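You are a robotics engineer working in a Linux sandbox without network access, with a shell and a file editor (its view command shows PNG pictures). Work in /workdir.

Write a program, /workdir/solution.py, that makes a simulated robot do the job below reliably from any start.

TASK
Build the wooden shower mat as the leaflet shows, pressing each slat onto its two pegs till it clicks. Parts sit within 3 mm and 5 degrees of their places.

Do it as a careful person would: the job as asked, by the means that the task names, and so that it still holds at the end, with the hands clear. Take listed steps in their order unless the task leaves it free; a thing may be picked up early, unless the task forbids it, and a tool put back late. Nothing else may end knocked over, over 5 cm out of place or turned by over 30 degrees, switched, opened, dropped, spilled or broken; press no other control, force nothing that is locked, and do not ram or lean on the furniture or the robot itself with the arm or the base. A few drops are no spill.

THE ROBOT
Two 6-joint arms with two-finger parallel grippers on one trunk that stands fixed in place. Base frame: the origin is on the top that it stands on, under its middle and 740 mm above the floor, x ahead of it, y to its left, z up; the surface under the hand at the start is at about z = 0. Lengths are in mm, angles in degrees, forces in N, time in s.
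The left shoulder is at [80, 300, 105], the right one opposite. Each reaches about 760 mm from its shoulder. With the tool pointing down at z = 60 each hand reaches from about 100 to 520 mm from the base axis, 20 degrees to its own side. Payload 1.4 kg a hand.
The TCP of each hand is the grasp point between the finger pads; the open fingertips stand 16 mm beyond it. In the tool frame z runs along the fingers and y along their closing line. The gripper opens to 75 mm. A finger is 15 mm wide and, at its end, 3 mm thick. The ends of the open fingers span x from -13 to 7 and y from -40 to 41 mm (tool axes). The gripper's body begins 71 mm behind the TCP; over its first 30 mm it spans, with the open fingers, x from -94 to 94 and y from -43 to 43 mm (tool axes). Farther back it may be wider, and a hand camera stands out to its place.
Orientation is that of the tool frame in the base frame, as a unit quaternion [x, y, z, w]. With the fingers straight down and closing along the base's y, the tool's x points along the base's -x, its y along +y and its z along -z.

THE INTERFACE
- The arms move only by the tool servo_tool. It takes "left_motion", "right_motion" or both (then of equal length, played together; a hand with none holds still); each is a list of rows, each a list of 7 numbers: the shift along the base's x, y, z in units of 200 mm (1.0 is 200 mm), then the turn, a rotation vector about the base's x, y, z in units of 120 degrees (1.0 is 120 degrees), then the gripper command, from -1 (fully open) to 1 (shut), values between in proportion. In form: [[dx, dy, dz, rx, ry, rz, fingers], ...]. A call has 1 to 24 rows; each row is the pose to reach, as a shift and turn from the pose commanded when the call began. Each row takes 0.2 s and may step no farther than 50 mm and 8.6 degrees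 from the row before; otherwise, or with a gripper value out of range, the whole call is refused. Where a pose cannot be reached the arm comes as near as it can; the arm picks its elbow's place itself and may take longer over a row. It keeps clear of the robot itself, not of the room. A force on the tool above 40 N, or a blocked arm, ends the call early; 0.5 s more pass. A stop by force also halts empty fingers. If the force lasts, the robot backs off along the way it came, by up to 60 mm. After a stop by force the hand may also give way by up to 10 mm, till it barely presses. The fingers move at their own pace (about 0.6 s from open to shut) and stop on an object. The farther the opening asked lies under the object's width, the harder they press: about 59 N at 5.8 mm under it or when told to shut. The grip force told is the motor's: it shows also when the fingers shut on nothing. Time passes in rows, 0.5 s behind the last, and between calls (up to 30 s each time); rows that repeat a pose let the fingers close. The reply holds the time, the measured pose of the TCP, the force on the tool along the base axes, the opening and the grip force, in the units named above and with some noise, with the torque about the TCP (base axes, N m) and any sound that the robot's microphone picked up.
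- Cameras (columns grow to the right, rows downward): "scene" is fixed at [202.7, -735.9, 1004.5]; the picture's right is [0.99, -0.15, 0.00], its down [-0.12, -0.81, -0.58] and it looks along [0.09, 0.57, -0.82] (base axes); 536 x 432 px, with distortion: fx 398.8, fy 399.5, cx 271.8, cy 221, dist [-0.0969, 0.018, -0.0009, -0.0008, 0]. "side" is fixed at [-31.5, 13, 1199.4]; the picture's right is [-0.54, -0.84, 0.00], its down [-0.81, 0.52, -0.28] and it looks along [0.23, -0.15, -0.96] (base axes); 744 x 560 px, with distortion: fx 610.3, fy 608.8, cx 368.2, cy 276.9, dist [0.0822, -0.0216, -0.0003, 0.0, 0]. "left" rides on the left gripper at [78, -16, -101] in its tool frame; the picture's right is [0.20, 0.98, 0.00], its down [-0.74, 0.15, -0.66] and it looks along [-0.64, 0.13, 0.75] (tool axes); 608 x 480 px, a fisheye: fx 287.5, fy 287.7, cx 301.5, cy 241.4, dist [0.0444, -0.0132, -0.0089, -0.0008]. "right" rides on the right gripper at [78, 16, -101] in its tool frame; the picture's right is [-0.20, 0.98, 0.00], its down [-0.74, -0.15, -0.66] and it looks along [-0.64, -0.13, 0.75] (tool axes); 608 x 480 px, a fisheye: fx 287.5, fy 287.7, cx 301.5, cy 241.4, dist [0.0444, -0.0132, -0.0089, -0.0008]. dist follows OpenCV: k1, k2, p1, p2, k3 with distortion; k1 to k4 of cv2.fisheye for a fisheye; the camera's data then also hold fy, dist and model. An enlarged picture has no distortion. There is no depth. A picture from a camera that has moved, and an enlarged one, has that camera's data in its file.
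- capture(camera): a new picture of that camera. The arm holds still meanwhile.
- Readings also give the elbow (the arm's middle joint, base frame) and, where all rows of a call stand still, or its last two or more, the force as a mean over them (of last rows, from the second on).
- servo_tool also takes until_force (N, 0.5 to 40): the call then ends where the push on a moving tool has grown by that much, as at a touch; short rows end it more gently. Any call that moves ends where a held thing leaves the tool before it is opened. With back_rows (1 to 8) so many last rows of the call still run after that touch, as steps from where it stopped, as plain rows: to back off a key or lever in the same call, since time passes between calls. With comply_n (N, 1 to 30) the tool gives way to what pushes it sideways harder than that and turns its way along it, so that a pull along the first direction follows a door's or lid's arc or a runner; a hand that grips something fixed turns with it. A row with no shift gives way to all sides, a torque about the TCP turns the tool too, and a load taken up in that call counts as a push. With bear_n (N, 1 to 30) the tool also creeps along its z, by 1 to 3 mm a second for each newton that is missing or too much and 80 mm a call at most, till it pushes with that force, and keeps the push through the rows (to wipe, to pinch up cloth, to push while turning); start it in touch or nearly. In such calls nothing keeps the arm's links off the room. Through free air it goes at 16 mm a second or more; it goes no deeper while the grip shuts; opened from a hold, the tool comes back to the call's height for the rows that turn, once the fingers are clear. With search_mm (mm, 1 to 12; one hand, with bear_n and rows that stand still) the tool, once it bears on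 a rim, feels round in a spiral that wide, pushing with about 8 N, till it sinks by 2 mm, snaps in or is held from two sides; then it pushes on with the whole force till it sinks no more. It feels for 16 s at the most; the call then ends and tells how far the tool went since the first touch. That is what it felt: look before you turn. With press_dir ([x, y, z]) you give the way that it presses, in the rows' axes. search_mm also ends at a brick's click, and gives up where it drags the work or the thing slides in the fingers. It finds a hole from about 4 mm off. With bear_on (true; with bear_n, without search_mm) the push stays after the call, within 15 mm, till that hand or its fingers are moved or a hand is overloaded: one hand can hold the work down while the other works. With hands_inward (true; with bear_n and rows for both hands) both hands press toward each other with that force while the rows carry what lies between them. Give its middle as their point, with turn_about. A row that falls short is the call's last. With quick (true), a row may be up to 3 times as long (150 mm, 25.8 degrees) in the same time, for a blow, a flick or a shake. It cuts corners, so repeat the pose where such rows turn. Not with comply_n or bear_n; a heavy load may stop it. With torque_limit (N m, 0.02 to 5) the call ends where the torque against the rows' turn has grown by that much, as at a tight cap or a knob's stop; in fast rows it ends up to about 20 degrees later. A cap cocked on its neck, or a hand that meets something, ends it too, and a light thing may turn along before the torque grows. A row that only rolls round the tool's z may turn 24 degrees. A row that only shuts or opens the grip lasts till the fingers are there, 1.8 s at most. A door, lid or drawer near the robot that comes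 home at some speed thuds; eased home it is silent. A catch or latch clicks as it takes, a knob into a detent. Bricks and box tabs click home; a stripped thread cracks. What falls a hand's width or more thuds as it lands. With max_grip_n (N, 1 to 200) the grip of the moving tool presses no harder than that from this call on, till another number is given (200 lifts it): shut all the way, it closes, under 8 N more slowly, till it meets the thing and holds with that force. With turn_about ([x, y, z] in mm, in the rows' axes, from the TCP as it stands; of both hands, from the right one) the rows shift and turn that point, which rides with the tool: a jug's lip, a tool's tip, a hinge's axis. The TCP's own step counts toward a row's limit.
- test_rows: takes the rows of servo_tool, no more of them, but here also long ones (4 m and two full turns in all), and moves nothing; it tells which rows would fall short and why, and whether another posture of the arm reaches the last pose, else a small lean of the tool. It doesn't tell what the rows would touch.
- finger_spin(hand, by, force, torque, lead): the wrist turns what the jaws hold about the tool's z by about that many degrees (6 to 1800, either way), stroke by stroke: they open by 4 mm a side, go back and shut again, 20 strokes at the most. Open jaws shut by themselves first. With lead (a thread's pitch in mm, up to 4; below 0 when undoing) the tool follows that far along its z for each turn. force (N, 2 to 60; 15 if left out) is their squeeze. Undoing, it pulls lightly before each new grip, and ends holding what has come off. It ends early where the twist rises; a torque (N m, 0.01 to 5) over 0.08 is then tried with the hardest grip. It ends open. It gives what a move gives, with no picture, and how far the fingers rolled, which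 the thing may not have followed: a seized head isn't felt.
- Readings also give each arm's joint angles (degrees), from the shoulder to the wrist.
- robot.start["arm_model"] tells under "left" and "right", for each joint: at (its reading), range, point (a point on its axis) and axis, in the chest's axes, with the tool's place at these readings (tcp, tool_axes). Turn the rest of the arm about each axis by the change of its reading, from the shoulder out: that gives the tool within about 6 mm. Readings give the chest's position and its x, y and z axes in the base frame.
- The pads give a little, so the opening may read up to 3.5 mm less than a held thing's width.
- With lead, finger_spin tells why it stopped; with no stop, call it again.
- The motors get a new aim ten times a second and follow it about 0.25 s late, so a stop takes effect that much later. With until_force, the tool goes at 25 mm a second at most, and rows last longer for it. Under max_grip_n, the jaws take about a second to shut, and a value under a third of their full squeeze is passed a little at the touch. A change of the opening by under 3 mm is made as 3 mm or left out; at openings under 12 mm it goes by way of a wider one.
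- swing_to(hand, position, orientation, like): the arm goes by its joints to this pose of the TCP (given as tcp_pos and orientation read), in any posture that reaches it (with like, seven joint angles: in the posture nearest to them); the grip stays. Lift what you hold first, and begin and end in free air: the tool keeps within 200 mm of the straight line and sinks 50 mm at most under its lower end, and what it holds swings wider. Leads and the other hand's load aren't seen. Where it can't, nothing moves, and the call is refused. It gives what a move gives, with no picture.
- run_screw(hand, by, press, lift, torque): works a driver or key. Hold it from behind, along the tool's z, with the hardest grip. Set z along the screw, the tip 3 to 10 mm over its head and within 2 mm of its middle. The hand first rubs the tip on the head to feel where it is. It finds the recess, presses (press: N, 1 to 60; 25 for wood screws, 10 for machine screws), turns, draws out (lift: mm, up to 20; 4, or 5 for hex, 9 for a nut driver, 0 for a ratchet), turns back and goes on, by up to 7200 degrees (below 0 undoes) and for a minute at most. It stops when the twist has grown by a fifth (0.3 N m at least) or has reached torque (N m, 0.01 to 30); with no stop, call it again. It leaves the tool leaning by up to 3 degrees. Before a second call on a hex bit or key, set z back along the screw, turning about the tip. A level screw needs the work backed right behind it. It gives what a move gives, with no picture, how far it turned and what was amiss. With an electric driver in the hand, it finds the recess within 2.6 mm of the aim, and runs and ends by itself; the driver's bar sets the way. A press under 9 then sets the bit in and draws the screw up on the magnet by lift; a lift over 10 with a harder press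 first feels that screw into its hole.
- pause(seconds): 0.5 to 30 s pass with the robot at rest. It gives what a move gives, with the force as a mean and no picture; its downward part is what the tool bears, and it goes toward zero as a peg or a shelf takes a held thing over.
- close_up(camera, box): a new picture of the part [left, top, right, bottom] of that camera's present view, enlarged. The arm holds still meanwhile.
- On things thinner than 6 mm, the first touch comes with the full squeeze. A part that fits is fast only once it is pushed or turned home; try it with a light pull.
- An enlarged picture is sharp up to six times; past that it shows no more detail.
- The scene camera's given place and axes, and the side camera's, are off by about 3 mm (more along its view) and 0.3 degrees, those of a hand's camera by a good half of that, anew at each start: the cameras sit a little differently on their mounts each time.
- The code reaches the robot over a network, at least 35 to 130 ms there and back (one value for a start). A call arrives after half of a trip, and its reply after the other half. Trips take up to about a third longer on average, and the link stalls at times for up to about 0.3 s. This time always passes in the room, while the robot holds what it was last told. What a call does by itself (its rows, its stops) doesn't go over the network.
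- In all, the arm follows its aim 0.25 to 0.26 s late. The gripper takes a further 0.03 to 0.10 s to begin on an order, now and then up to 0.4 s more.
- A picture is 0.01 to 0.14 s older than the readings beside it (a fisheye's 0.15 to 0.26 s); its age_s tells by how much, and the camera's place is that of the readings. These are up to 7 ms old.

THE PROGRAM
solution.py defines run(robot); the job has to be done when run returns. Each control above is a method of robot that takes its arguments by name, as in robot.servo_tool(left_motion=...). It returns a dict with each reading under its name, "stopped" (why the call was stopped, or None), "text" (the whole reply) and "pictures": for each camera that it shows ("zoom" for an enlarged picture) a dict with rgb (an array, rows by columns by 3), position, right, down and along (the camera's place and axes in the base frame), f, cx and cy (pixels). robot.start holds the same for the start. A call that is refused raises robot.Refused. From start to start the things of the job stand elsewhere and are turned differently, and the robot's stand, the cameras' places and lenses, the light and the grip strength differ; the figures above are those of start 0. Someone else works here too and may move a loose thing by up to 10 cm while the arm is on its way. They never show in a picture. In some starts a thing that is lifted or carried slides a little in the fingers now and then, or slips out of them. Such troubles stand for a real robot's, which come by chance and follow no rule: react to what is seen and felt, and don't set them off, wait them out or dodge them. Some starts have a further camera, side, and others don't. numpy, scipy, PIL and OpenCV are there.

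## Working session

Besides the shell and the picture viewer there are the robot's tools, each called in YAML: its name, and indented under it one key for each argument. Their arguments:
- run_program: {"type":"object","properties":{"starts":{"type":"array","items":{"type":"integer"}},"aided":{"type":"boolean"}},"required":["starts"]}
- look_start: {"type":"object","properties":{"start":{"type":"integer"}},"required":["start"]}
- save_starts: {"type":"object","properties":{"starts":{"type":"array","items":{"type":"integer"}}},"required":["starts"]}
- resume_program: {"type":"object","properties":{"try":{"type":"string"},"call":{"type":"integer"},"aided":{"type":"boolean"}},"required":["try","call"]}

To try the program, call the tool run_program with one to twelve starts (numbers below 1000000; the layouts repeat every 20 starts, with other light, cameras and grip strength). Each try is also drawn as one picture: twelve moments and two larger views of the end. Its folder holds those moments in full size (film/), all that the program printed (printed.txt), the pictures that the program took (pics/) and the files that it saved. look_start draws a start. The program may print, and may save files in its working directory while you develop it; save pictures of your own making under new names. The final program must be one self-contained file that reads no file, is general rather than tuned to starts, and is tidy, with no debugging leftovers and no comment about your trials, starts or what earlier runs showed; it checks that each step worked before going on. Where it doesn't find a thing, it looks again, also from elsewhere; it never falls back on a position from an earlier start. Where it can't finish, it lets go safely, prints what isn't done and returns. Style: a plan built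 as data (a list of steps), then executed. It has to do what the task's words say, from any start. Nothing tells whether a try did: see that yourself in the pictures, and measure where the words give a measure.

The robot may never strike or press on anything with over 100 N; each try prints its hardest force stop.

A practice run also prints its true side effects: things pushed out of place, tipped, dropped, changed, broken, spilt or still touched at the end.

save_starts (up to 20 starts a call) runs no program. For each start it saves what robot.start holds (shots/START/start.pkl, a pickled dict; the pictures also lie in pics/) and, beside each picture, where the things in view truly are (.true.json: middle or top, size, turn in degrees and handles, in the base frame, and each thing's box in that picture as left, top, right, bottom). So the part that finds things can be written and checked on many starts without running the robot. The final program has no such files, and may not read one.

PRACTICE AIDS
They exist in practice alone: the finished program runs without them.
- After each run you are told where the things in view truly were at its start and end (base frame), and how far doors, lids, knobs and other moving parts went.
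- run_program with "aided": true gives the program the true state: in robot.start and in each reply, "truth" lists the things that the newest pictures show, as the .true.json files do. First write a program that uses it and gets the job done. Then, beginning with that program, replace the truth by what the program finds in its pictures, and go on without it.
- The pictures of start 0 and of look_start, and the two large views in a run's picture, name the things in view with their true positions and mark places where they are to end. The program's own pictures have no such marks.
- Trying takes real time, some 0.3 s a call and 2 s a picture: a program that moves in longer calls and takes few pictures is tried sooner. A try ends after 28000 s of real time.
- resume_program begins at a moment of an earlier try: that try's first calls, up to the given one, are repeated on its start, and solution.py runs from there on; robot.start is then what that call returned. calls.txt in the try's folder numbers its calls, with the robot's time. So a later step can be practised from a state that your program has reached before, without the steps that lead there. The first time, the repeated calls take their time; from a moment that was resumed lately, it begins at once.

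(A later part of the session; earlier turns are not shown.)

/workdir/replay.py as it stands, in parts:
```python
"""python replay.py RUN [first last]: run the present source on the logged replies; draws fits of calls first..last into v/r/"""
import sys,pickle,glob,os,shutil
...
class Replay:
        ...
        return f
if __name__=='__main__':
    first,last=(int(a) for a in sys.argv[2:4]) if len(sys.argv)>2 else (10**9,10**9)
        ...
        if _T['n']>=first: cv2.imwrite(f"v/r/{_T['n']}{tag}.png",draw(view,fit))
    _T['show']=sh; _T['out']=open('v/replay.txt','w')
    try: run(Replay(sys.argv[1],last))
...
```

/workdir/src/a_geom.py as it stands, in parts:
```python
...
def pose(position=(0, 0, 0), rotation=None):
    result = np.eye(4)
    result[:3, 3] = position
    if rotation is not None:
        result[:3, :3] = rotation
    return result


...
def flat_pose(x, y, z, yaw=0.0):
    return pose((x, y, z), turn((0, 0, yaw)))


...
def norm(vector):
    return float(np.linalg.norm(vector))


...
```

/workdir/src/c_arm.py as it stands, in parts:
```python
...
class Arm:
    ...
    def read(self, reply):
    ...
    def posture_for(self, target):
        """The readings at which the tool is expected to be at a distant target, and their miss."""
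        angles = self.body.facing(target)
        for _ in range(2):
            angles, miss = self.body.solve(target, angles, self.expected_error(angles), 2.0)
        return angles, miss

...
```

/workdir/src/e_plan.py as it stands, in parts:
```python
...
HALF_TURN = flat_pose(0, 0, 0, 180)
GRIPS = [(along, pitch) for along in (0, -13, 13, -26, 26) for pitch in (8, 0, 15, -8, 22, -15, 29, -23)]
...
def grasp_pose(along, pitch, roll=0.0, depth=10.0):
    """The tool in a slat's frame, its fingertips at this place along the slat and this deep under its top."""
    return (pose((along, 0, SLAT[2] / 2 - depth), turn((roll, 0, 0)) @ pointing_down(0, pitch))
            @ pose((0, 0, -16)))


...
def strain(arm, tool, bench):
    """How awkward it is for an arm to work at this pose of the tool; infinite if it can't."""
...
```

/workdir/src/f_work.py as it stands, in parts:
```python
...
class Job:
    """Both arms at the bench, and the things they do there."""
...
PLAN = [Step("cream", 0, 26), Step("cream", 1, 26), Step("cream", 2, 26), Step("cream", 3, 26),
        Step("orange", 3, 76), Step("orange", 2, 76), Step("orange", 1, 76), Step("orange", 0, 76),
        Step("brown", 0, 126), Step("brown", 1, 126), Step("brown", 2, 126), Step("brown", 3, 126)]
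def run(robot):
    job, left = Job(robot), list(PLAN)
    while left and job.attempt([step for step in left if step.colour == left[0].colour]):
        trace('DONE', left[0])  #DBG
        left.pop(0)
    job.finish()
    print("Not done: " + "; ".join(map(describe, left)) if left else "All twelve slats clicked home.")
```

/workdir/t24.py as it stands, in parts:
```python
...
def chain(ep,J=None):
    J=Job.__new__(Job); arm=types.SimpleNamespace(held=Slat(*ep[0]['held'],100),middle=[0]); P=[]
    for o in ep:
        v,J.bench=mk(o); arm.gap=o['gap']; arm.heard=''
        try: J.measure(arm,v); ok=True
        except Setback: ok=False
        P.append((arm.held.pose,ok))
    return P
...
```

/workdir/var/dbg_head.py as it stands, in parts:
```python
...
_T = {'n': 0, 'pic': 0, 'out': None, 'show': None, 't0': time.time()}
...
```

```bash
cd /workdir && ./tr.sh 014_start43 014_start44 014_start45 014_start47 014_start51 014_start53 | cut -c1-160
```

```text
== 014_start43
24 l(0,15)58 ag 0.9 P(0,-0,1) F28 22 snap I(0.94,0.4,-0.4) cre 0
59 l(0,8)58 ag H72(153,0.99:0,5,-0) 1.8 0.7 P(0,-0,2) F16 15 snap I(0.99,0.3,-1.2) cre 1
93 r(0,8)58 ag H106(112,0.81:0,4,-0) 0.5 P(-0,-0,1) F24 22 snap I(1.0,0.0,-0.3) cre 2
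124 r(0,15)58 ag 1.1 P(1,0,0) F16 15 snap I(0.99,0.3,0.5) cre 3
155 r(0,15)58 ag 1.0 P(0,-0,1) F16 18 snap I(0.99,0.4,0.2) ora 3
183 r(0,8)58 ag 1.5 1.2 P(-0,0,-0) F16 12 snap I(0.98,0.4,0.9) ora 2
217 l(0,8)58 ag 1.0 P(-0,0,1) F16 11 snap I(0.99,0.4,-0.6) ora 1
246 l(0,15)58 ag 0.5 P(1,-0,0) F16 16 snap I(0.99,0.7,1.0) ora 0
272 l(0,15)58 ag 0.3 P(1,-0,1) F24 19 snap I(0.95,0.1,1.5) bro 0
303 l(13,0)58 ag H316(119,0.97:-2,3,-4) 0.6 P(1,-0,3) F20 17 snap I(0.96,0.6,0.2) bro 1
334 r(0,8)58 ag 1.3 0.5 P(0,-1,1) F20 14 snap I(0.91,0.2,1.7) bro 2
368 r(0,-15)58 ag H387(101,0.94:-1,4,-2) 0.6 1.0 P(1,-0,0) F20 19 snap I(0.76,0.4,0.6) bro 3
 403 real 796 cpu 58 {'servo_tool': array([295., 600.]), 'capture': array([102. ,  98.9]), 'close_up': array([6. , 6.1])}
== 014_start44
24 l(0,15)58 ag 1.9 0.4 P(0,-0,1) F16 16 snap I(1.0,0.5,0.8) cre 0
56 l(0,0)58 ag 1.7 0.2 P(0,-0,1) F24 19 snap I(1.0,0.3,-0.2) cre 1
96 r(13,-8)58 ag 1.2 0.8 P(0,0,1) F16 18 snap I(0.97,0.1,-0.3) cre 2
126 r(0,8)58 ag 1.9 0.9 P(0,0,1) F24 18 snap I(0.94,0.4,-0.2) cre 3
163 r(0,15)58 ag 0.3 P(0,-0,0) F16 9 snap I(1.0,0.4,-0.1) ora 3
192 r(0,0)58 ag 0.4 P(-0,-0,2) F16 15 snap I(0.99,0.6,1.4) ora 2
225 l(13,-8)58 ag 1.4 0.9 P(-0,0,2) F20 18 snap I(0.98,0.1,0.8) ora 1
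259 l(-13,8)58 ag 1.3 1.3 0.8 P(0,-0,1) F24 22 snap I(0.89,1.3,4.4) ora 0
294 l(0,8)58 ag 1.0 P(-0,0,2) F16 16 snap I(0.91,1.0,4.5) bro 0
320 l(0,0)58 ag H335(103,0.79:0,6,-2) 3.0 1.1 P(0,-0,4) P(0,-1,2) F12 14 snap I(0.96,0.4,-0.8) bro 1
358 r(0,8)58 ag 0.8 P(-0,1,1) F24 18 snap I(0.93,0.5,2.2) bro 2
384 r(0,22)58 ag 1.8 1.6 1.0 P(1,-0,1) F16 18 snap I(0.99,1.2,-1.1) bro 3
 422 real 834 cpu 64 {'servo_tool': array([307. , 625.6]), 'capture': array([109. , 107.9]), 'close_up': array([6., 5.])}
== 014_start45
25 l(0,15)58 ag 0.3 P(-0,0,1) F16 16 snap I(0.99,0.4,0.7) cre 0
54 l(0,0)58 ag 0.5 P(-0,-0,0) F16 13 snap I(1.0,0.3,-0.9) cre 1
87 r(13,-8)58 ag 1.7 0.8 P(-0,0,0) F20 15 snap I(1.0,0.2,0.1) cre 2
120 r(0,8)58 ag 0.6 P(0,0,1) F16 12 snap I(0.94,0.4,1.1) cre 3
148 r(0,8)58 ag 0.6 P(-0,0,2) F24 20 snap I(0.99,0.3,-0.2) ora 3
181 r(13,-8)58 ag 1.3 1.0 P(-1,-0,1) F24 19 snap I(0.99,0.6,1.8) ora 2
217 l(0,0)58 ag 1.5 0.3 P(0,-0,2) F16 16 snap I(0.94,0.2,-0.3) ora 1
252 l(0,8)58 ag 1.7 0.8 P(0,-0,0) F28 24 snap I(0.94,0.7,2.0) ora 0
285 l(0,8)58 ag 3.8 0.5 P(-0,-0,1) F20 19 snap I(0.92,0.2,1.6) bro 0
315 l(13,-8)58 ag 2.3 2.6 1.5 H342(89,0.77:-1,-0,1) 1.6 P(1,-1,2) F16 16 snap I(0.94,0.4,1.7) bro 1
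355 r(0,0)58 ag 0.7 P(-0,-0,0) F16 13 snap I(0.94,0.7,2.3) bro 2
380 r(0,15)52 agg 1.6 0.4 P(1,0,1) F16 14 snap I(0.85,0.3,-0.1) bro 3
 417 real 778 cpu 60 {'servo_tool': array([303. , 585.5]), 'capture': array([108. ,  95.9]), 'close_up': array([6. , 4.3])}
== 014_start47
25 l(0,22)58 ag 0.4 P(-0,1,1) F16 18 snap I(0.99,0.8,1.7) cre 0
54 l(0,8)58 ag 1.0 P(-0,0,1) F16 18 snap I(0.93,0.1,0.0) cre 1
89 r(0,0)58 ag 2.8 0.3 P(-0,0,2) F16 15 snap I(0.97,0.3,0.4) cre 2
118 r(0,8)58 ag 1.6 1.6 0.7 P(-0,-0,2) F28 21 snap I(0.9,0.4,0.9) cre 3
155 r(0,15)58 ag 1.1 P(-0,-0,1) F20 14 snap I(0.94,0.4,1.3) ora 3
189 r(0,8)58 ag 0.9 P(0,-0,0) F28 20 snap I(0.97,0.6,1.3) ora 2
225 l(0,0)58 ag H243(119,0.99:0,5,-1) 1.4 0.4 P(-1,-0,2) F32 24 snap I(0.94,0.6,1.3) ora 1
261 l(0,15)58 ag 1.4 0.5 P(0,-0,0) F16 17 snap I(0.96,0.9,3.7) ora 0
293 l(0,15)58 ag 1.1 P(0,-0,1) F24 20 snap I(0.95,0.2,0.5) bro 0
323 l(0,0)58 ag 3.7 0.8 P(0,-1,2) F16 12 snap I(0.97,0.2,1.1) bro 1
360 r(0,8)58 ag 1.5 1.2 1.2 1.1 P(-0,-1,1) F20 15 snap I(0.88,0.3,0.5) bro 2
396 r(0,-8)58 ag NP408 1.4 0.3 P(0,0,1) F20 16 snap I(0.55,7.0,8.2) bro 3
 434 real 850 cpu 75 {'servo_tool': array([320. , 630.9]), 'capture': array([108. , 105.3]), 'close_up': array([6. , 4.4])}
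== 014_start51
24 l(0,22)58 ag 1.1 P(1,-1,1) F24 17 snap I(1.0,0.5,0.4) cre 0
57 l(0,8)58 ag 0.8 P(0,-0,1) F28 20 snap I(1.0,0.3,-0.8) cre 1
94 r(0,15)58 ag 0.6 P(0,0,1) F20 17 snap I(1.0,0.4,0.4) cre 2
127 r(0,15)58 ag 1.2 P(1,0,2) F20 13 snap I(0.97,0.6,1.4) cre 3
158 r(0,22)58 ag 0.8 P(-1,-0,3) F20 19 snap I(0.95,0.6,1.1) ora 3
188 r(0,8)58 ag 0.4 P(0,-0,0) F16 14 snap I(0.98,0.4,0.7) ora 2
221 l(0,8)58 ag 1.4 1.1 P(0,0,1) F16 12 snap I(0.97,0.4,0.2) ora 1
256 l(0,15)52 ag H268(148,1.0:0,-0,-0) 1.0 H280(145,0.99:0,1,1) P(1,-2,4) F16 16 snap I(0.96,0.8,1.9) ora 0
288 l(0,8)58 ag 2.6 0.9 P(-0,0,1) F16 16 snap I(0.97,0.3,1.9) bro 0
319 l(0,0)58 ag 3.0 0.1 P(0,-1,2) F16 14 snap I(0.95,0.6,0.2) bro 1
355 r(0,8)58 ag 1.0 H376(104,0.74:-0,-0,-0) P(0,0,1) F28 21 snap I(0.98,0.2,0.7) bro 2
387 r(-26,29)58 ag 1.3 1.7 0.9 P(0,1,2) F24 16 snap I(0.84,0.1,0.8) bro 3
 430 real 857 cpu 61 {'servo_tool': array([321. , 658.5]), 'capture': array([103. ,  97.6]), 'close_up': array([6. , 4.1])}
== 014_start53
25 l(0,15)58 ag 0.2 P(-0,1,2) F28 21 snap I(1.0,0.4,-0.1) cre 0
59 l(0,0)58 ag 1.4 1.1 P(0,0,2) F20 15 snap I(1.0,0.6,-1.2) cre 1
99 r(0,15)58 ag 0.4 P(1,-0,1) F28 22 snap I(1.0,0.3,0.1) cre 2
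132 r(0,15)58 ag 1.6 0.9 P(1,-0,2) F16 17 snap I(0.99,0.3,0.8) cre 3
163 r(0,22)58 ag 1.4 0.5 P(-0,-0,1) F16 11 snap I(0.98,0.5,0.9) ora 3
198 r(0,8)58 ag 0.9 P(0,-0,1) F24 18 snap I(0.98,0.3,0.9) ora 2
231 l(0,8)58 ag 1.1 P(0,-0,2) F24 20 snap I(0.98,0.4,-0.3) ora 1
266 l(0,15)58 ag 2.3 1.1 P(-1,0,0) F20 19 snap I(0.98,0.8,1.4) ora 0
298 l(0,8)58 ag 1.3 1.3 0.2 P(-0,-0,1) F20 19 snap I(0.95,0.2,0.3) bro 0
333 l(13,0)58 ag 4.3 1.8 1.1 P(-0,1,2) F24 20 snap I(0.96,0.5,-0.3) bro 1
375 r(0,8)58 ag 1.1 0.5 P(0,-0,0) F28 21 snap I(0.97,0.1,0.9) bro 2
408 r(-26,29)58 ag 4.5 3.8 1.3 0.6 P(0,0,1) F16 16 snap I(0.88,0.8,-0.0) bro 3
 450 real 866 cpu 63 {'servo_tool': array([334. , 676.1]), 'capture': array([110. ,  96.2]), 'close_up': array([6. , 4.1])}
```

```bash
cd /workdir && grep -v '  send\|    step' runs/014_start55/trace.txt | cut -c1-300 | sed -n '1,32p;75,90p'
```

```text
   0 cwd /workdir/runs/014_start55
   7 grid by scene (array([361.5, 107.6,  -0. ]), np.float64(0.047912469993326934))
  10 grid by side (array([369.6, 107.3,  -0. ]), np.float64(0.005223053376942479))
  10   loose b 450,322,20 y0 t2 e371 | b 287,398,19 y0 t0 e346 | c 287,323,19 y0 t1 e347 | c 519,535,21 y100 t1 e176 | o 526,404,19 y176 t1 e357 | o 286,503,19 y46 t0 e303
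  10   loose b 313,-285,20 y18 t2 e341 | b 450,-184,19 y180 t1 e321 | b 450,322,20 y0 t2 e371 | b 287,398,19 y0 t0 e346 | c 232,-178,21 y13 t4 e244 | c 450,-108,18 y180 t2 e302 | c 287,323,19 y0 t1 e347 | c 519,535,21 y100 t1 e176 | o 488,-258,19 y163 t1 e306 | o 287,-108,20 y180 t1 e348 | o 526,404
  10   loose b 313,-285,20 y18 t2 e341 | b 450,-184,19 y180 t1 e321 | b 450,322,20 y0 t2 e371 | b 287,398,19 y0 t0 e346 | c 232,-178,21 y13 t4 e244 | c 450,-108,18 y180 t2 e302 | c 287,323,19 y0 t1 e347 | c 519,535,21 y100 t1 e176 | o 488,-258,19 y163 t1 e306 | o 287,-108,20 y180 t1 e348 | o 526,404
  13   look left c13 2348 0.94 [-6.9 -5.4  1.5 -4.3 -4.1  2.7] spread [0.2 0.1 0.1 0.  0.1 0. ] 
  19   look right c19 1980 0.92 [ 1.6 -0.6 -2.7 -0.6  0.4  3.2] spread [0.2 0.1 0.2 0.  0.1 0. ] 
  24   look left c24 1479 0.93 [ 1.5  4.8  2.6 -0.1 -0.2  0.1] spread [0.1 0.1 0.1 0.  0.1 0. ] 
  24   loose b 313,-285,20 y18 t2 e341 | b 450,-184,19 y180 t1 e321 | b 453,322,18 y180 t1 e144 | b 287,400,18 y180 t1 e119 | c 232,-178,21 y13 t4 e244 | c 450,-108,18 y180 t2 e302 | c 287,323,19 y180 t0 e210 | c 519,535,21 y100 t1 e176 | o 488,-258,19 y163 t1 e306 | o 287,-108,20 y180 t1 e348 | o 5
  24 grasp left (0, 8) 58 1.1 [286.8 322.6  19.5] middle []
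  28   look left c28 1249 0.96 [-0.1  0.3 -0.2  0.  -0.1 -0.2] spread [0.1 0.1 0.1 0.  0.1 0. ] 
  28   track 184 0.95 [ 0.2  0.  -0.6  0.4  0.3  0. ] spread [0.3 0.2 0.5 1.4 0.4 0.1]
  28 at 20 [-0.6  0.1  0.2 -0.6 -0.6 -0.3]
  32   look left c32 993 0.97 [ 0.1 -0.5 -0.4  0.  -0.  -0.1] spread [0.1 0.1 0.1 0.  0.1 0. ] 
  32   track 176 1.0 [ 0.2 -0.   0.   0.2 -0.3 -0. ] spread [0.2 0.2 0.5 1.5 0.4 0.1]
  32 at 0 [ 0.8 -0.2 -0.1 -0.9 -0.   0.1]
  35   look left c35 1186 0.95 [ 0.6 -0.   0.4  0.2 -0.1 -0.1] spread [0.1 0.1 0.1 0.  0.1 0. ] 
  35   held 139 0.96 [-0.2 -0.7  0.6  0.1 -0.3  0.5] still 0.96
  36 SETBACK stopped in row 6 (left hand): the held thing left the tool; the commanded pose is now the measured one
  39   look left c39 1246 0.95 [ 0.3  0.9 -0.6  0.   0.   0.1] spread [0.2 0.1 0.1 0.  0.1 0. ] 
  39   loose b 313,-285,20 y18 t2 e341 | b 450,-184,19 y180 t1 e321 | b 453,322,18 y180 t1 e144 | b 286,400,18 y179 t2 e106 | c 232,-178,21 y13 t4 e244 | c 450,-108,18 y180 t2 e302 | c 313,310,27 y180 t6 e134 | c 519,535,21 y100 t1 e176 | o 488,-258,19 y163 t1 e306 | o 287,-108,20 y180 t1 e348 | o 5
  42   felt [ 0.   0.5 -0.3  0.2 -0.1  0.4]
  43   look left c43 2419 0.94 [-1.1 -0.6 -0.2  0.4  0.1  0.2] spread [0.2 0.1 0.1 0.  0.1 0. ] 
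  45   look left c45 1354 0.93 [-0.8 -1.5  1.2 -0.5  0.3 -0.4] spread [0.2 0.1 0.1 0.  0.1 0. ] 
  45   loose b 313,-285,20 y18 t2 e341 | b 450,-184,19 y180 t1 e321 | b 453,322,18 y180 t1 e144 | b 287,400,18 y180 t1 e133 | c 232,-178,21 y13 t4 e244 | c 450,-108,18 y180 t2 e302 | c 313,310,28 y179 t7 e155 | c 519,535,21 y100 t1 e176 | o 488,-258,19 y163 t1 e306 | o 287,-108,20 y180 t1 e348 | o 5
  45 grasp left (0, 15) 58 1.2 [313.2 310.3  27.5] middle [-0.7]
  49   look left c49 1080 0.93 [-0.   0.7 -0.6 -0.1 -0.3  0.3] spread [0.1 0.1 0.1 0.  0.1 0. ] 
  49   track 184 0.98 [ 0.   0.  -0.2  0.1 -0.1  0.1] spread [0.3 0.2 0.4 1.2 0.3 0.1]
  49 at 20 [ 0.6  0.5 -0.1 -0.1 -0.7  0.2]
  53   look left c53 850 0.93 [-0.1  0.3 -0.3 -0.   0.   0.1] spread [0.1 0.1 0.1 0.  0.1 0.1] 
  53   track 172 0.92 [ 0.2 -0.  -0.3 -0.5 -0.   0. ] spread [0.3 0.2 0.4 1.  0.2 0.1]
 116   track 164 0.92 [ 0.6  0.  -0.7 -0.1 -0.4 -0. ] spread [0.4 0.2 0.5 1.5 0.6 0.2]
 116 at 20 [-0.5 -1.5  0.4  0.5  0.1 -0.7]
 120   look right c120 614 0.88 [-0.2  0.3 -0.1  0.2  0.4 -0.1] spread [0.1 0.1 0.2 0.1 0.2 0. ] 
 120   track 166 0.93 [-0.1 -0.1 -0.4  0.1 -0.4  0.1] spread [0.3 0.2 0.4 1.4 0.5 0.1]
 120 at 0 [ 1.4 -0.3 -0.4  0.1  0.6 -0.2]
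 123   look right c123 767 0.92 [ 0.5  0.  -0.9 -0.2 -0.5  0.1] spread [0.2 0.3 0.2 0.1 0.2 0.1] 
 123   held 89 0.77 [ 0.3 -0.3  1.  -0.1 -0.1 -0. ] still 0.77
 126   look right c126 1274 0.91 [-2.8 -2.  -1.4  0.1  0.5 -0.4] spread [0.2 0.2 0.1 0.1 0.1 0. ] 
 126   held 101 0.89 [-0.5 -1.  -0.1 -0.1  0.2 -0.2] still 0.89
 132   look right c132 1131 0.9 [ 0.2 -0.  -0.  -0.2 -0.2  0.2] spread [0.1 0.1 0.1 0.1 0.1 0. ] 
 132   held 110 0.97 [-0.  -0.5  0.1 -0.1 -0.2  0.1] still 0.97
 132 steer 14 [ 0.7  0.7  1.8 -0.8 -1.3 -0.3]
 134   look right c134 1017 0.88 [0.2 0.5 0.5 0.1 0.  0. ] spread [0.1 0.1 0.1 0.1 0.1 0. ] 
 134   held 109 0.97 [-0.1  0.3  0.  -0.  -0.1  0.1] still 0.97
 134 on pegs [-0.1 -0.2  0.6  2.   0.7 -0.3] 
 136 pressed 20 14 snap
```

```bash
cd /workdir && cat > t28.py <<'P'
"""replay RUN up to call N and hand the Job over: exec'd by other scripts; state(run,n)->Job"""
import sys; _argv=sys.argv; sys.argv=sys.argv[:1]
import os
_src=os.environ.get('SRC','src')
exec(open('replay.py').read().replace("'src/","'"+_src+"/").replace("__name__=='__main__'","False")); sys.argv=_argv
_T['out']=open('v/replay.txt','w')
def state(run_name,n):
    J=[]; oi=Job.__init__
    def init(s,r): oi(s,r); J.append(s)
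    Job.__init__=init; _T['n']=0
    try: run(Replay(run_name,n))
    except End as e: print(e)
    Job.__init__=oi
    return J[0]
P
cat > t29.py <<'P'
exec(open('t28.py').read())
J=state('014_start55',141); B=J.bench; A=J.arms[0]
print(A.body.points[0],A.chain.points[0],[e.round(1) for e in A.errors])
s=[s for s in B.loose if s.colour=='cream'][0]; print(s.pose)
for flip in (np.eye(4),HALF_TURN):
  for along in (0,-26,26,-45,45):
    out=[]
    for pitch in (0,8,15,22,29,36,45,-8,-15,-23,-36):
        tool=s.pose@flip@grasp_pose(along,pitch); o=(tool[:3,3]-A.body.points[0])*(1,1,0)
        out.append(f"{pitch}:{A.posture_for(tool)[1]:.0f}/{A.posture_for(pose(o/norm(o)*5+(0,0,14))@tool)[1]:.0f}/{strain(A,tool,B):.0f}")
    print(along,*out)
for arm in J.arms:
  for st in PLAN[:4]: print(arm.hand,st,[g for g in GRIPS if J.seat_strain(arm,st,g)<np.inf].__len__())
P
python t29.py
```

```text
cream slat, far left: stopped in row 6 (left hand): the held thing left the tool; the commanded pose is now the measured one
cream slat, far right: no cream slat is within reach
end
[ 35.4 303.   62.8] [ 59.9 300.1  64.2] [array([-1.3, -0.7, -0.2, -4.7, -2.3,  1.8]), array([-1. , -0.7, -0. , -4.6, -1.9,  2.1]), array([-1.3, -0.8, -0.2, -4.8, -2.4,  1.6]), array([-0.8, -0.9,  1. , -5.6, -1.9,  1.8])]
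[[ -0.2  -1.    0.  518.7]
 [  1.   -0.2  -0.  534.8]
 [  0.    0.    1.   20.7]
 [  0.    0.    0.    1. ]]
0 0:26/31/inf 8:20/25/inf 15:63/20/inf 22:61/16/inf 29:43/12/inf 36:3/51/inf 45:0/5/inf -8:32/37/inf -15:38/43/inf -23:44/49/inf -36:56/60/inf
-26 0:22/27/inf 8:17/22/inf 15:13/18/inf 22:10/15/inf 29:41/12/inf 36:29/53/inf 45:3/43/inf -8:27/33/inf -15:32/37/inf -23:38/43/inf -36:48/53/inf
26 0:63/36/inf 8:57/59/inf 15:52/53/inf 22:48/49/inf 29:49/46/inf 36:3/43/inf 45:0/4/inf -8:37/43/inf -15:44/49/inf -23:51/56/inf -36:64/68/inf
-45 0:19/25/inf 8:15/21/inf 15:12/17/inf 22:9/15/inf 29:42/12/inf 36:34/10/inf 45:5/51/inf -8:24/29/inf -15:28/34/inf -23:34/39/inf -36:43/48/inf
45 0:57/60/inf 8:50/53/inf 15:46/48/inf 22:44/45/inf 29:43/44/inf 36:4/45/inf 45:0/3/inf -8:66/47/inf -15:49/54/inf -23:57/62/inf -36:70/74/inf
0 0:15/20/inf 8:20/26/inf 15:26/31/inf 22:32/37/inf 29:38/43/inf 36:45/50/inf 45:54/58/inf -8:49/15/inf -15:32/11/inf -23:2/37/inf -36:0/2/inf
-26 0:17/22/inf 8:24/29/inf 15:30/35/inf 22:37/42/inf 29:44/49/inf 36:51/56/inf 45:60/65/inf -8:55/16/inf -15:36/56/inf -23:2/37/inf -36:0/0/inf
26 0:13/18/inf 8:18/23/inf 15:22/28/inf 22:27/33/inf 29:33/38/inf 36:39/44/inf 45:47/51/inf -8:9/14/inf -15:31/11/inf -23:3/41/inf -36:1/5/inf
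-45 0:19/24/inf 8:26/32/inf 15:33/39/inf 22:41/46/inf 29:48/53/inf 36:56/61/inf 45:66/70/inf -8:63/18/inf -15:41/60/inf -23:2/39/inf -36:0/0/inf
45 0:12/17/inf 8:16/21/inf 15:20/25/inf 22:25/30/inf 29:30/35/inf 36:35/40/inf 45:42/47/inf -8:9/14/inf -15:33/11/inf -23:4/9/inf -36:3/37/inf
left Step(colour='cream', quarter=0, across=26) 22
left Step(colour='cream', quarter=1, across=26) 40
left Step(colour='cream', quarter=2, across=26) 34
left Step(colour='cream', quarter=3, across=26) 29
right Step(colour='cream', quarter=0, across=26) 0
right Step(colour='cream', quarter=1, across=26) 5
right Step(colour='cream', quarter=2, across=26) 40
right Step(colour='cream', quarter=3, across=26) 20
```

```bash
cd /workdir && cat > t30.py <<'P'
exec(open('t28.py').read())
J=state('014_start55',141); B=J.bench; A=J.arms[0]; foot=A.body.points[0,:2]
def reach(rel,grips,rolls):
    best=(0,None)
    for r in range(480,700,8):
        P=flat_pose(*(foot+r*np.array([np.cos(.45),np.sin(.45)])),20,26+rel)
        ok=next(((f,g,ro) for f in (0,1) for g in grips for ro in rolls if strain(A,P@(HALF_TURN if f else np.eye(4))@grasp_pose(*g,ro),B)<np.inf),None)
        if not ok: break
        best=(r,ok)
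    return best
E=[(a,p) for a in (-26,26,0) for p in (29,-23,8)]
for rel in (0,30,60,75,90,105,120,150):
    print(rel,reach(rel,E,(0,)),reach(rel,E,(0,10,-10)),reach(rel,E,(0,16,-16)),reach(rel,[(a,p) for a in (-45,45) for p in (29,-30)],(0,10,-10)),flush=True)
P
python t30.py; for r in 41 48 54 46; do echo == $r; grep -v '  send\|    step' runs/014_start$r/trace.txt | grep -B4 -A5 -m1 SETBACK | sed 's/[bo] [0-9][^|]*|//g' | cut -c1-260; done
```

```text
cream slat, far left: stopped in row 6 (left hand): the held thing left the tool; the commanded pose is now the measured one
cream slat, far right: no cream slat is within reach
end
0 (608, (0, (-26, 29), 0)) (608, (0, (-26, 29), 0)) (608, (0, (-26, 29), 0)) (632, (0, (-45, 29), 0))
30 (592, (0, (-26, 29), 0)) (592, (0, (-26, 29), 0)) (592, (0, (-26, 29), 0)) (608, (0, (-45, 29), 0))
60 (568, (1, (26, -23), 0)) (608, (1, (26, -23), 10)) (632, (1, (26, -23), 16)) (584, (1, (45, -30), 0))
75 (512, (1, (-26, -23), 0)) (568, (1, (-26, -23), 10)) (592, (1, (-26, -23), 16)) (528, (1, (-45, -30), 0))
90 (0, None) (536, (0, (-26, 8), -10)) (568, (0, (-26, 8), -16)) (0, None)
105 (512, (0, (-26, -23), 0)) (568, (0, (-26, -23), -10)) (592, (0, (-26, -23), -16)) (528, (0, (-45, -30), 0))
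120 (568, (0, (26, -23), 0)) (608, (0, (26, -23), -10)) (632, (0, (26, -23), -16)) (584, (0, (45, -30), 0))
150 (592, (1, (-26, 29), 0)) (592, (1, (-26, 29), 0)) (592, (1, (-26, 29), 0)) (608, (1, (-45, 29), 0))
== 41
  19   look right c19 2077 0.95 [10.1  0.1 -1.7 -0.5 -1.5  3.2] spread [0.2 0.1 0.1 0.  0.1 0. ] 
  25   look left c25 487 0.73 [ 3.  -7.   4.4 -0.9 -0.4  0.4] spread [0.5 0.6 0.7 0.1 0.2 0.1] 
  25   loose       c 235,-291,24 y174 t9 e137 | c 459,-211,20 y180 t1 e203 | c 296,219,19 y180 t2 e305 | c 524,497,8 y157 t1 e187 |   o 219,435,21 y19 t22 e185
  25   on top orange       c 235,-291,24 y174 t9 e137 | c 459,-211,20 y180 t1 e203 | c 296,219,19 y180 t2 e305 | c 524,497,8 y157 t1 e187 |   o 219,435,21 y19 t22 e185
  25 SETBACK the slat is not where it was seen
  27   look left c27 606 0.87 [-0.1 -0.4 -1.  -0.1  0.  -0.2] spread [0.3 0.2 0.2 0.1 0.2 0.1] 
  27   gone brown [459.1 257.5  19.1]
  27   loose      c 235,-291,24 y174 t9 e137 | c 459,-211,20 y180 t1 e203 | c 296,219,19 y180 t2 e305 | c 524,497,8 y157 t1 e190 |   o 219,435,21 y19 t22 e185
  27   on top orange      c 235,-291,24 y174 t9 e137 | c 459,-211,20 y180 t1 e203 | c 296,219,19 y180 t2 e305 | c 524,497,8 y157 t1 e190 |   o 219,435,21 y19 t22 e185
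  29   look left c29 315 0.84 [ 1.8 -2.7 -1.  -1.  -0.  -0.7] spread [0.5 0.2 0.6 0.1 0.2 0.1] 
== 48
  10   loose     c 289,-287,20 y180 t1 e169 | c 451,-212,21 y180 t3 e366 | c 290,219,20 y0 t0 e338 | c 481,420,22 y177 t3 e274 |    o 236,396,19 y177 t3 e297
  13   look left c13 2015 0.91 [-1.  -2.9 -1.2  0.4 -0.  -1.9] spread [0.2 0.1 0.1 0.  0.1 0. ] 
  19   look right c19 2069 0.93 [  0.4 -10.7  -2.1  -2.4   1.9  -1.6] spread [0.2 0.1 0.1 0.  0.1 0. ] 
  24   look left c24 125 0.48 [ 1.4 -0.5  1.6 -0.7  0.7 -0.4] spread [4.6 0.5 1.9 0.5 1.  0.7] NOT PLACED
  24 SETBACK the slat is not where it was seen
  27   look left c27 174 0.94 [-0.4 -0.4  1.  -0.7  0.4 -0.2] spread [1.4 0.4 0.6 0.2 0.5 0.2] 
  27   loose     c 289,-287,20 y180 t1 e169 | c 451,-212,21 y180 t3 e366 | c 290,219,20 y0 t0 e338 | c 451,374,20 y178 t0 e130 |    o 236,396,19 y177 t3 e297
  29   look left c29 457 0.95 [-3.3  1.9  1.5 -0.1 -0.4  0. ] spread [0.4 0.2 0.3 0.1 0.2 0.1] 
  29   loose     c 289,-287,20 y180 t1 e169 | c 451,-212,21 y180 t3 e366 | c 290,219,20 y0 t0 e338 | c 451,374,20 y178 t0 e197 |    o 236,396,19 y177 t3 e297
  29 grasp left (-13, 15) 58 1.8 [450.9 373.8  19.6] middle []
== 54
  55 DONE Step(colour='cream', quarter=0, across=26)
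  57   look left c57 1564 0.93 [-1.5  0.2  2.4  0.6  0.4  0.1] spread [0.1 0.1 0.1 0.  0.1 0. ] 
  57   loose     c 288,-288,20 y0 t3 e337 | c 405,-220,19 y175 t0 e247 |    o 267,445,18 y101 t9 e119
  57   on top cream     c 288,-288,20 y0 t3 e337 | c 405,-220,19 y175 t0 e247 |    o 267,445,18 y101 t9 e119
  57 SETBACK the slat is not where it was seen
  60   look left c60 1468 0.94 [ 1.4 -1.1 -0.4 -0.4 -0.3 -0.3] spread [0.1 0.1 0.1 0.  0.1 0. ] 
  60   loose     c 288,-288,20 y0 t3 e337 | c 405,-220,19 y175 t0 e247 | c 289,219,19 y180 t0 e194 |    o 267,445,18 y101 t9 e119
  62   look left c62 1531 0.95 [ 2.4 -1.   0.1  0.1 -0.8  0.1] spread [0.2 0.1 0.1 0.  0.1 0. ] 
  62   loose     c 288,-288,20 y0 t3 e337 | c 405,-220,19 y175 t0 e247 | c 289,219,19 y180 t0 e146 |    o 267,445,18 y101 t9 e119
  62 grasp left (0, 0) 58 1.0 [288.7 218.6  19.5] middle [-0.3]
== 46
  54   loose     c 239,-334,19 y0 t1 e218 | c 401,-258,20 y180 t1 e201 | c 237,172,20 y180 t1 e168 |    o 249,376,20 y95 t2 e365
  54 grasp left (0, 8) 58 1.6 [236.9 171.7  19.7] middle [0.2]
  58   look left c58 1090 0.82 [ 1.8  0.1 -0.3 -0.3 -0.3 -0.1] spread [0.1 0.1 0.1 0.  0.1 0. ] 
  58   track 86 0.49 [-12.6   1.1  -1.8   0.1   1.8  -5.5] spread [0.9 0.3 1.6 1.8 1.4 0.2]
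  58 SETBACK the slat was lost from sight
  61   look left c61 1456 0.83 [ 0.8 -1.6 -0.2 -0.2  0.1 -0. ] spread [0.2 0.2 0.1 0.  0.1 0. ] 
  61   loose     c 239,-334,19 y0 t1 e218 | c 401,-258,20 y180 t1 e201 | c 222,148,19 y177 t1 e147 |    o 249,376,20 y95 t2 e365
  63   look left c63 1438 0.86 [ 2.6  1.1 -0.2  0.1 -0.9  0.2] spread [0.1 0.1 0.1 0.  0.1 0. ] 
  63   loose     c 239,-334,19 y0 t1 e218 | c 401,-258,20 y180 t1 e201 | c 222,148,19 y177 t1 e165 |    o 249,376,20 y95 t2 e365
  63 grasp left (0, 0) 58 1.5 [221.7 148.4  18.5] middle [0.2]
```

```bash
cd /workdir && for p in 46:415 47:408 54:367; do r=${p%:*}; n=${p#*:}; grep -v '  send\|    step' runs/014_start$r/trace.txt | grep -B3 -A4 "^ $n .*NOT PL" | cut -c1-200; done; mkdir -p v/k; (python replay.py 014_start47 408 434 && cp v/r/408.png v/k/47_408.png && cp v/r/*i.png v/k/ ; python replay.py 014_start54 367 367 && cp v/r/367.png v/k/54_367.png;  python replay.py 014_start46 415 415 && cp v/r/415.png v/k/46_415.png) | tail -1; ls v/k; python - <<'P'
import cv2,numpy as np,glob
I=[cv2.imread(f) for f in sorted(glob.glob('/workdir/v/k/*.png'))][:4]
I=[cv2.resize(i,(760,600)) for i in I]
cv2.imwrite('/workdir/v/a.png',np.vstack([np.hstack(I[:2]),np.hstack(I[2:])]))
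P
```

```text
 412   look right c412 176 0.93 [ 0.3  0.5 -0.5 -0.1  0.   0.2] spread [0.2 0.1 0.4 0.3 0.2 0.1] 
 412   track 195 0.98 [-0.  -0.  -0.  -0.3  0.2  0. ] spread [0.2 0.1 0.4 1.  0.3 0.1]
 412 at 0 [ 0.5 -0.8  0.6 -0.8  0.4  0.2]
 415   look right c415 63 1.0 [-1.  -0.6 -0.1 -0.2  0.  -0.1] spread [0.8 3.6 3.4 0.4 0.7 0.7] NOT PLACED
 415   held 130 0.98 [-0.5 -0.  -0.4  0.4  0.2  0. ] still 0.98
 418   look right c418 580 0.79 [-0.1 -2.9 -0.   0.1  0.1 -0.2] spread [0.2 0.2 0.4 0.1 0.1 0.1] 
 418   held 125 0.96 [ 0.2  1.4 -0.   0.2  0.1  0.2] still 0.96
 422   look right c422 354 0.79 [-0.  -0.7  0.8 -0.6  0.3  0.4] spread [0.2 0.2 0.5 0.2 0.2 0.1] 
 405   look right c405 153 0.89 [ 0.8 -1.8 -0.4  0.  -0.2 -0.1] spread [0.2 0.2 0.4 0.4 0.2 0.1] 
 405   track 174 0.97 [-0.1 -0.  -0.2 -0.5 -0.1  0. ] spread [0.2 0.2 0.4 1.3 0.5 0.1]
 405 at 0 [-0.9  0.8  0.4 -0.3 -0.3  0. ]
 408   look right c408 53 0.96 [ 1.1 -0.  -0.7 -0.1  0.5 -0.5] spread [0.8 4.  3.6 1.2 0.7 0.4] NOT PLACED
 408   held 109 0.94 [ 0.1  0.2  0.3  0.2 -0.2  0.1] still 0.94
 410   look right c410 534 0.7 [-2.  -0.2  0.9 -1.   0.5  1.2] spread [0.3 0.4 0.5 0.2 0.2 0.1] 
 410   held 106 0.93 [ 0.8 -0.2  0.4  0.  -0.1  0.2] still 0.93
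 417   look right c417 455 0.79 [-1.4  1.6 -1.2 -0.3  0.4 -0.9] spread [0.2 0.3 0.5 0.2 0.2 0.1] 
 364   look right c364 193 0.95 [-0.4  0.  -0.1  0.1  0.   0.1] spread [0.2 0.1 0.4 0.1 0.2 0.1] 
 364   track 202 0.99 [-0.1 -0.  -0.  -0.2 -0.1 -0. ] spread [0.2 0.1 0.4 1.1 0.3 0.1]
 364 at 0 [-0.6 -0.4  1.4  0.5 -0.7  0.1]
 367   look right c367 67 0.93 [ 0.4  1.1 -0.1 -0.2  0.5 -0.4] spread [3.3 0.8 2.5 0.4 0.9 0.5] NOT PLACED
 367   held 143 0.99 [ 0.5 -0.1 -0.   0.3  0.  -0.1] still 0.99
 369   look right c369 788 0.9 [-1.5 -1.9  0.5 -0.1  0.3  0.7] spread [0.2 0.2 0.3 0.  0.1 0.1] 
 369   held 142 0.97 [-0.   0.1  0.1  0.2 -0.   0. ] still 0.97
 374   look right c374 455 0.77 [-0.2 -0.1  0.4 -0.1  0.1 -0.5] spread [0.1 0.2 0.2 0.  0.1 0.1] 
end
431i.png
46_415.png
47_408.png
54_367.png
```

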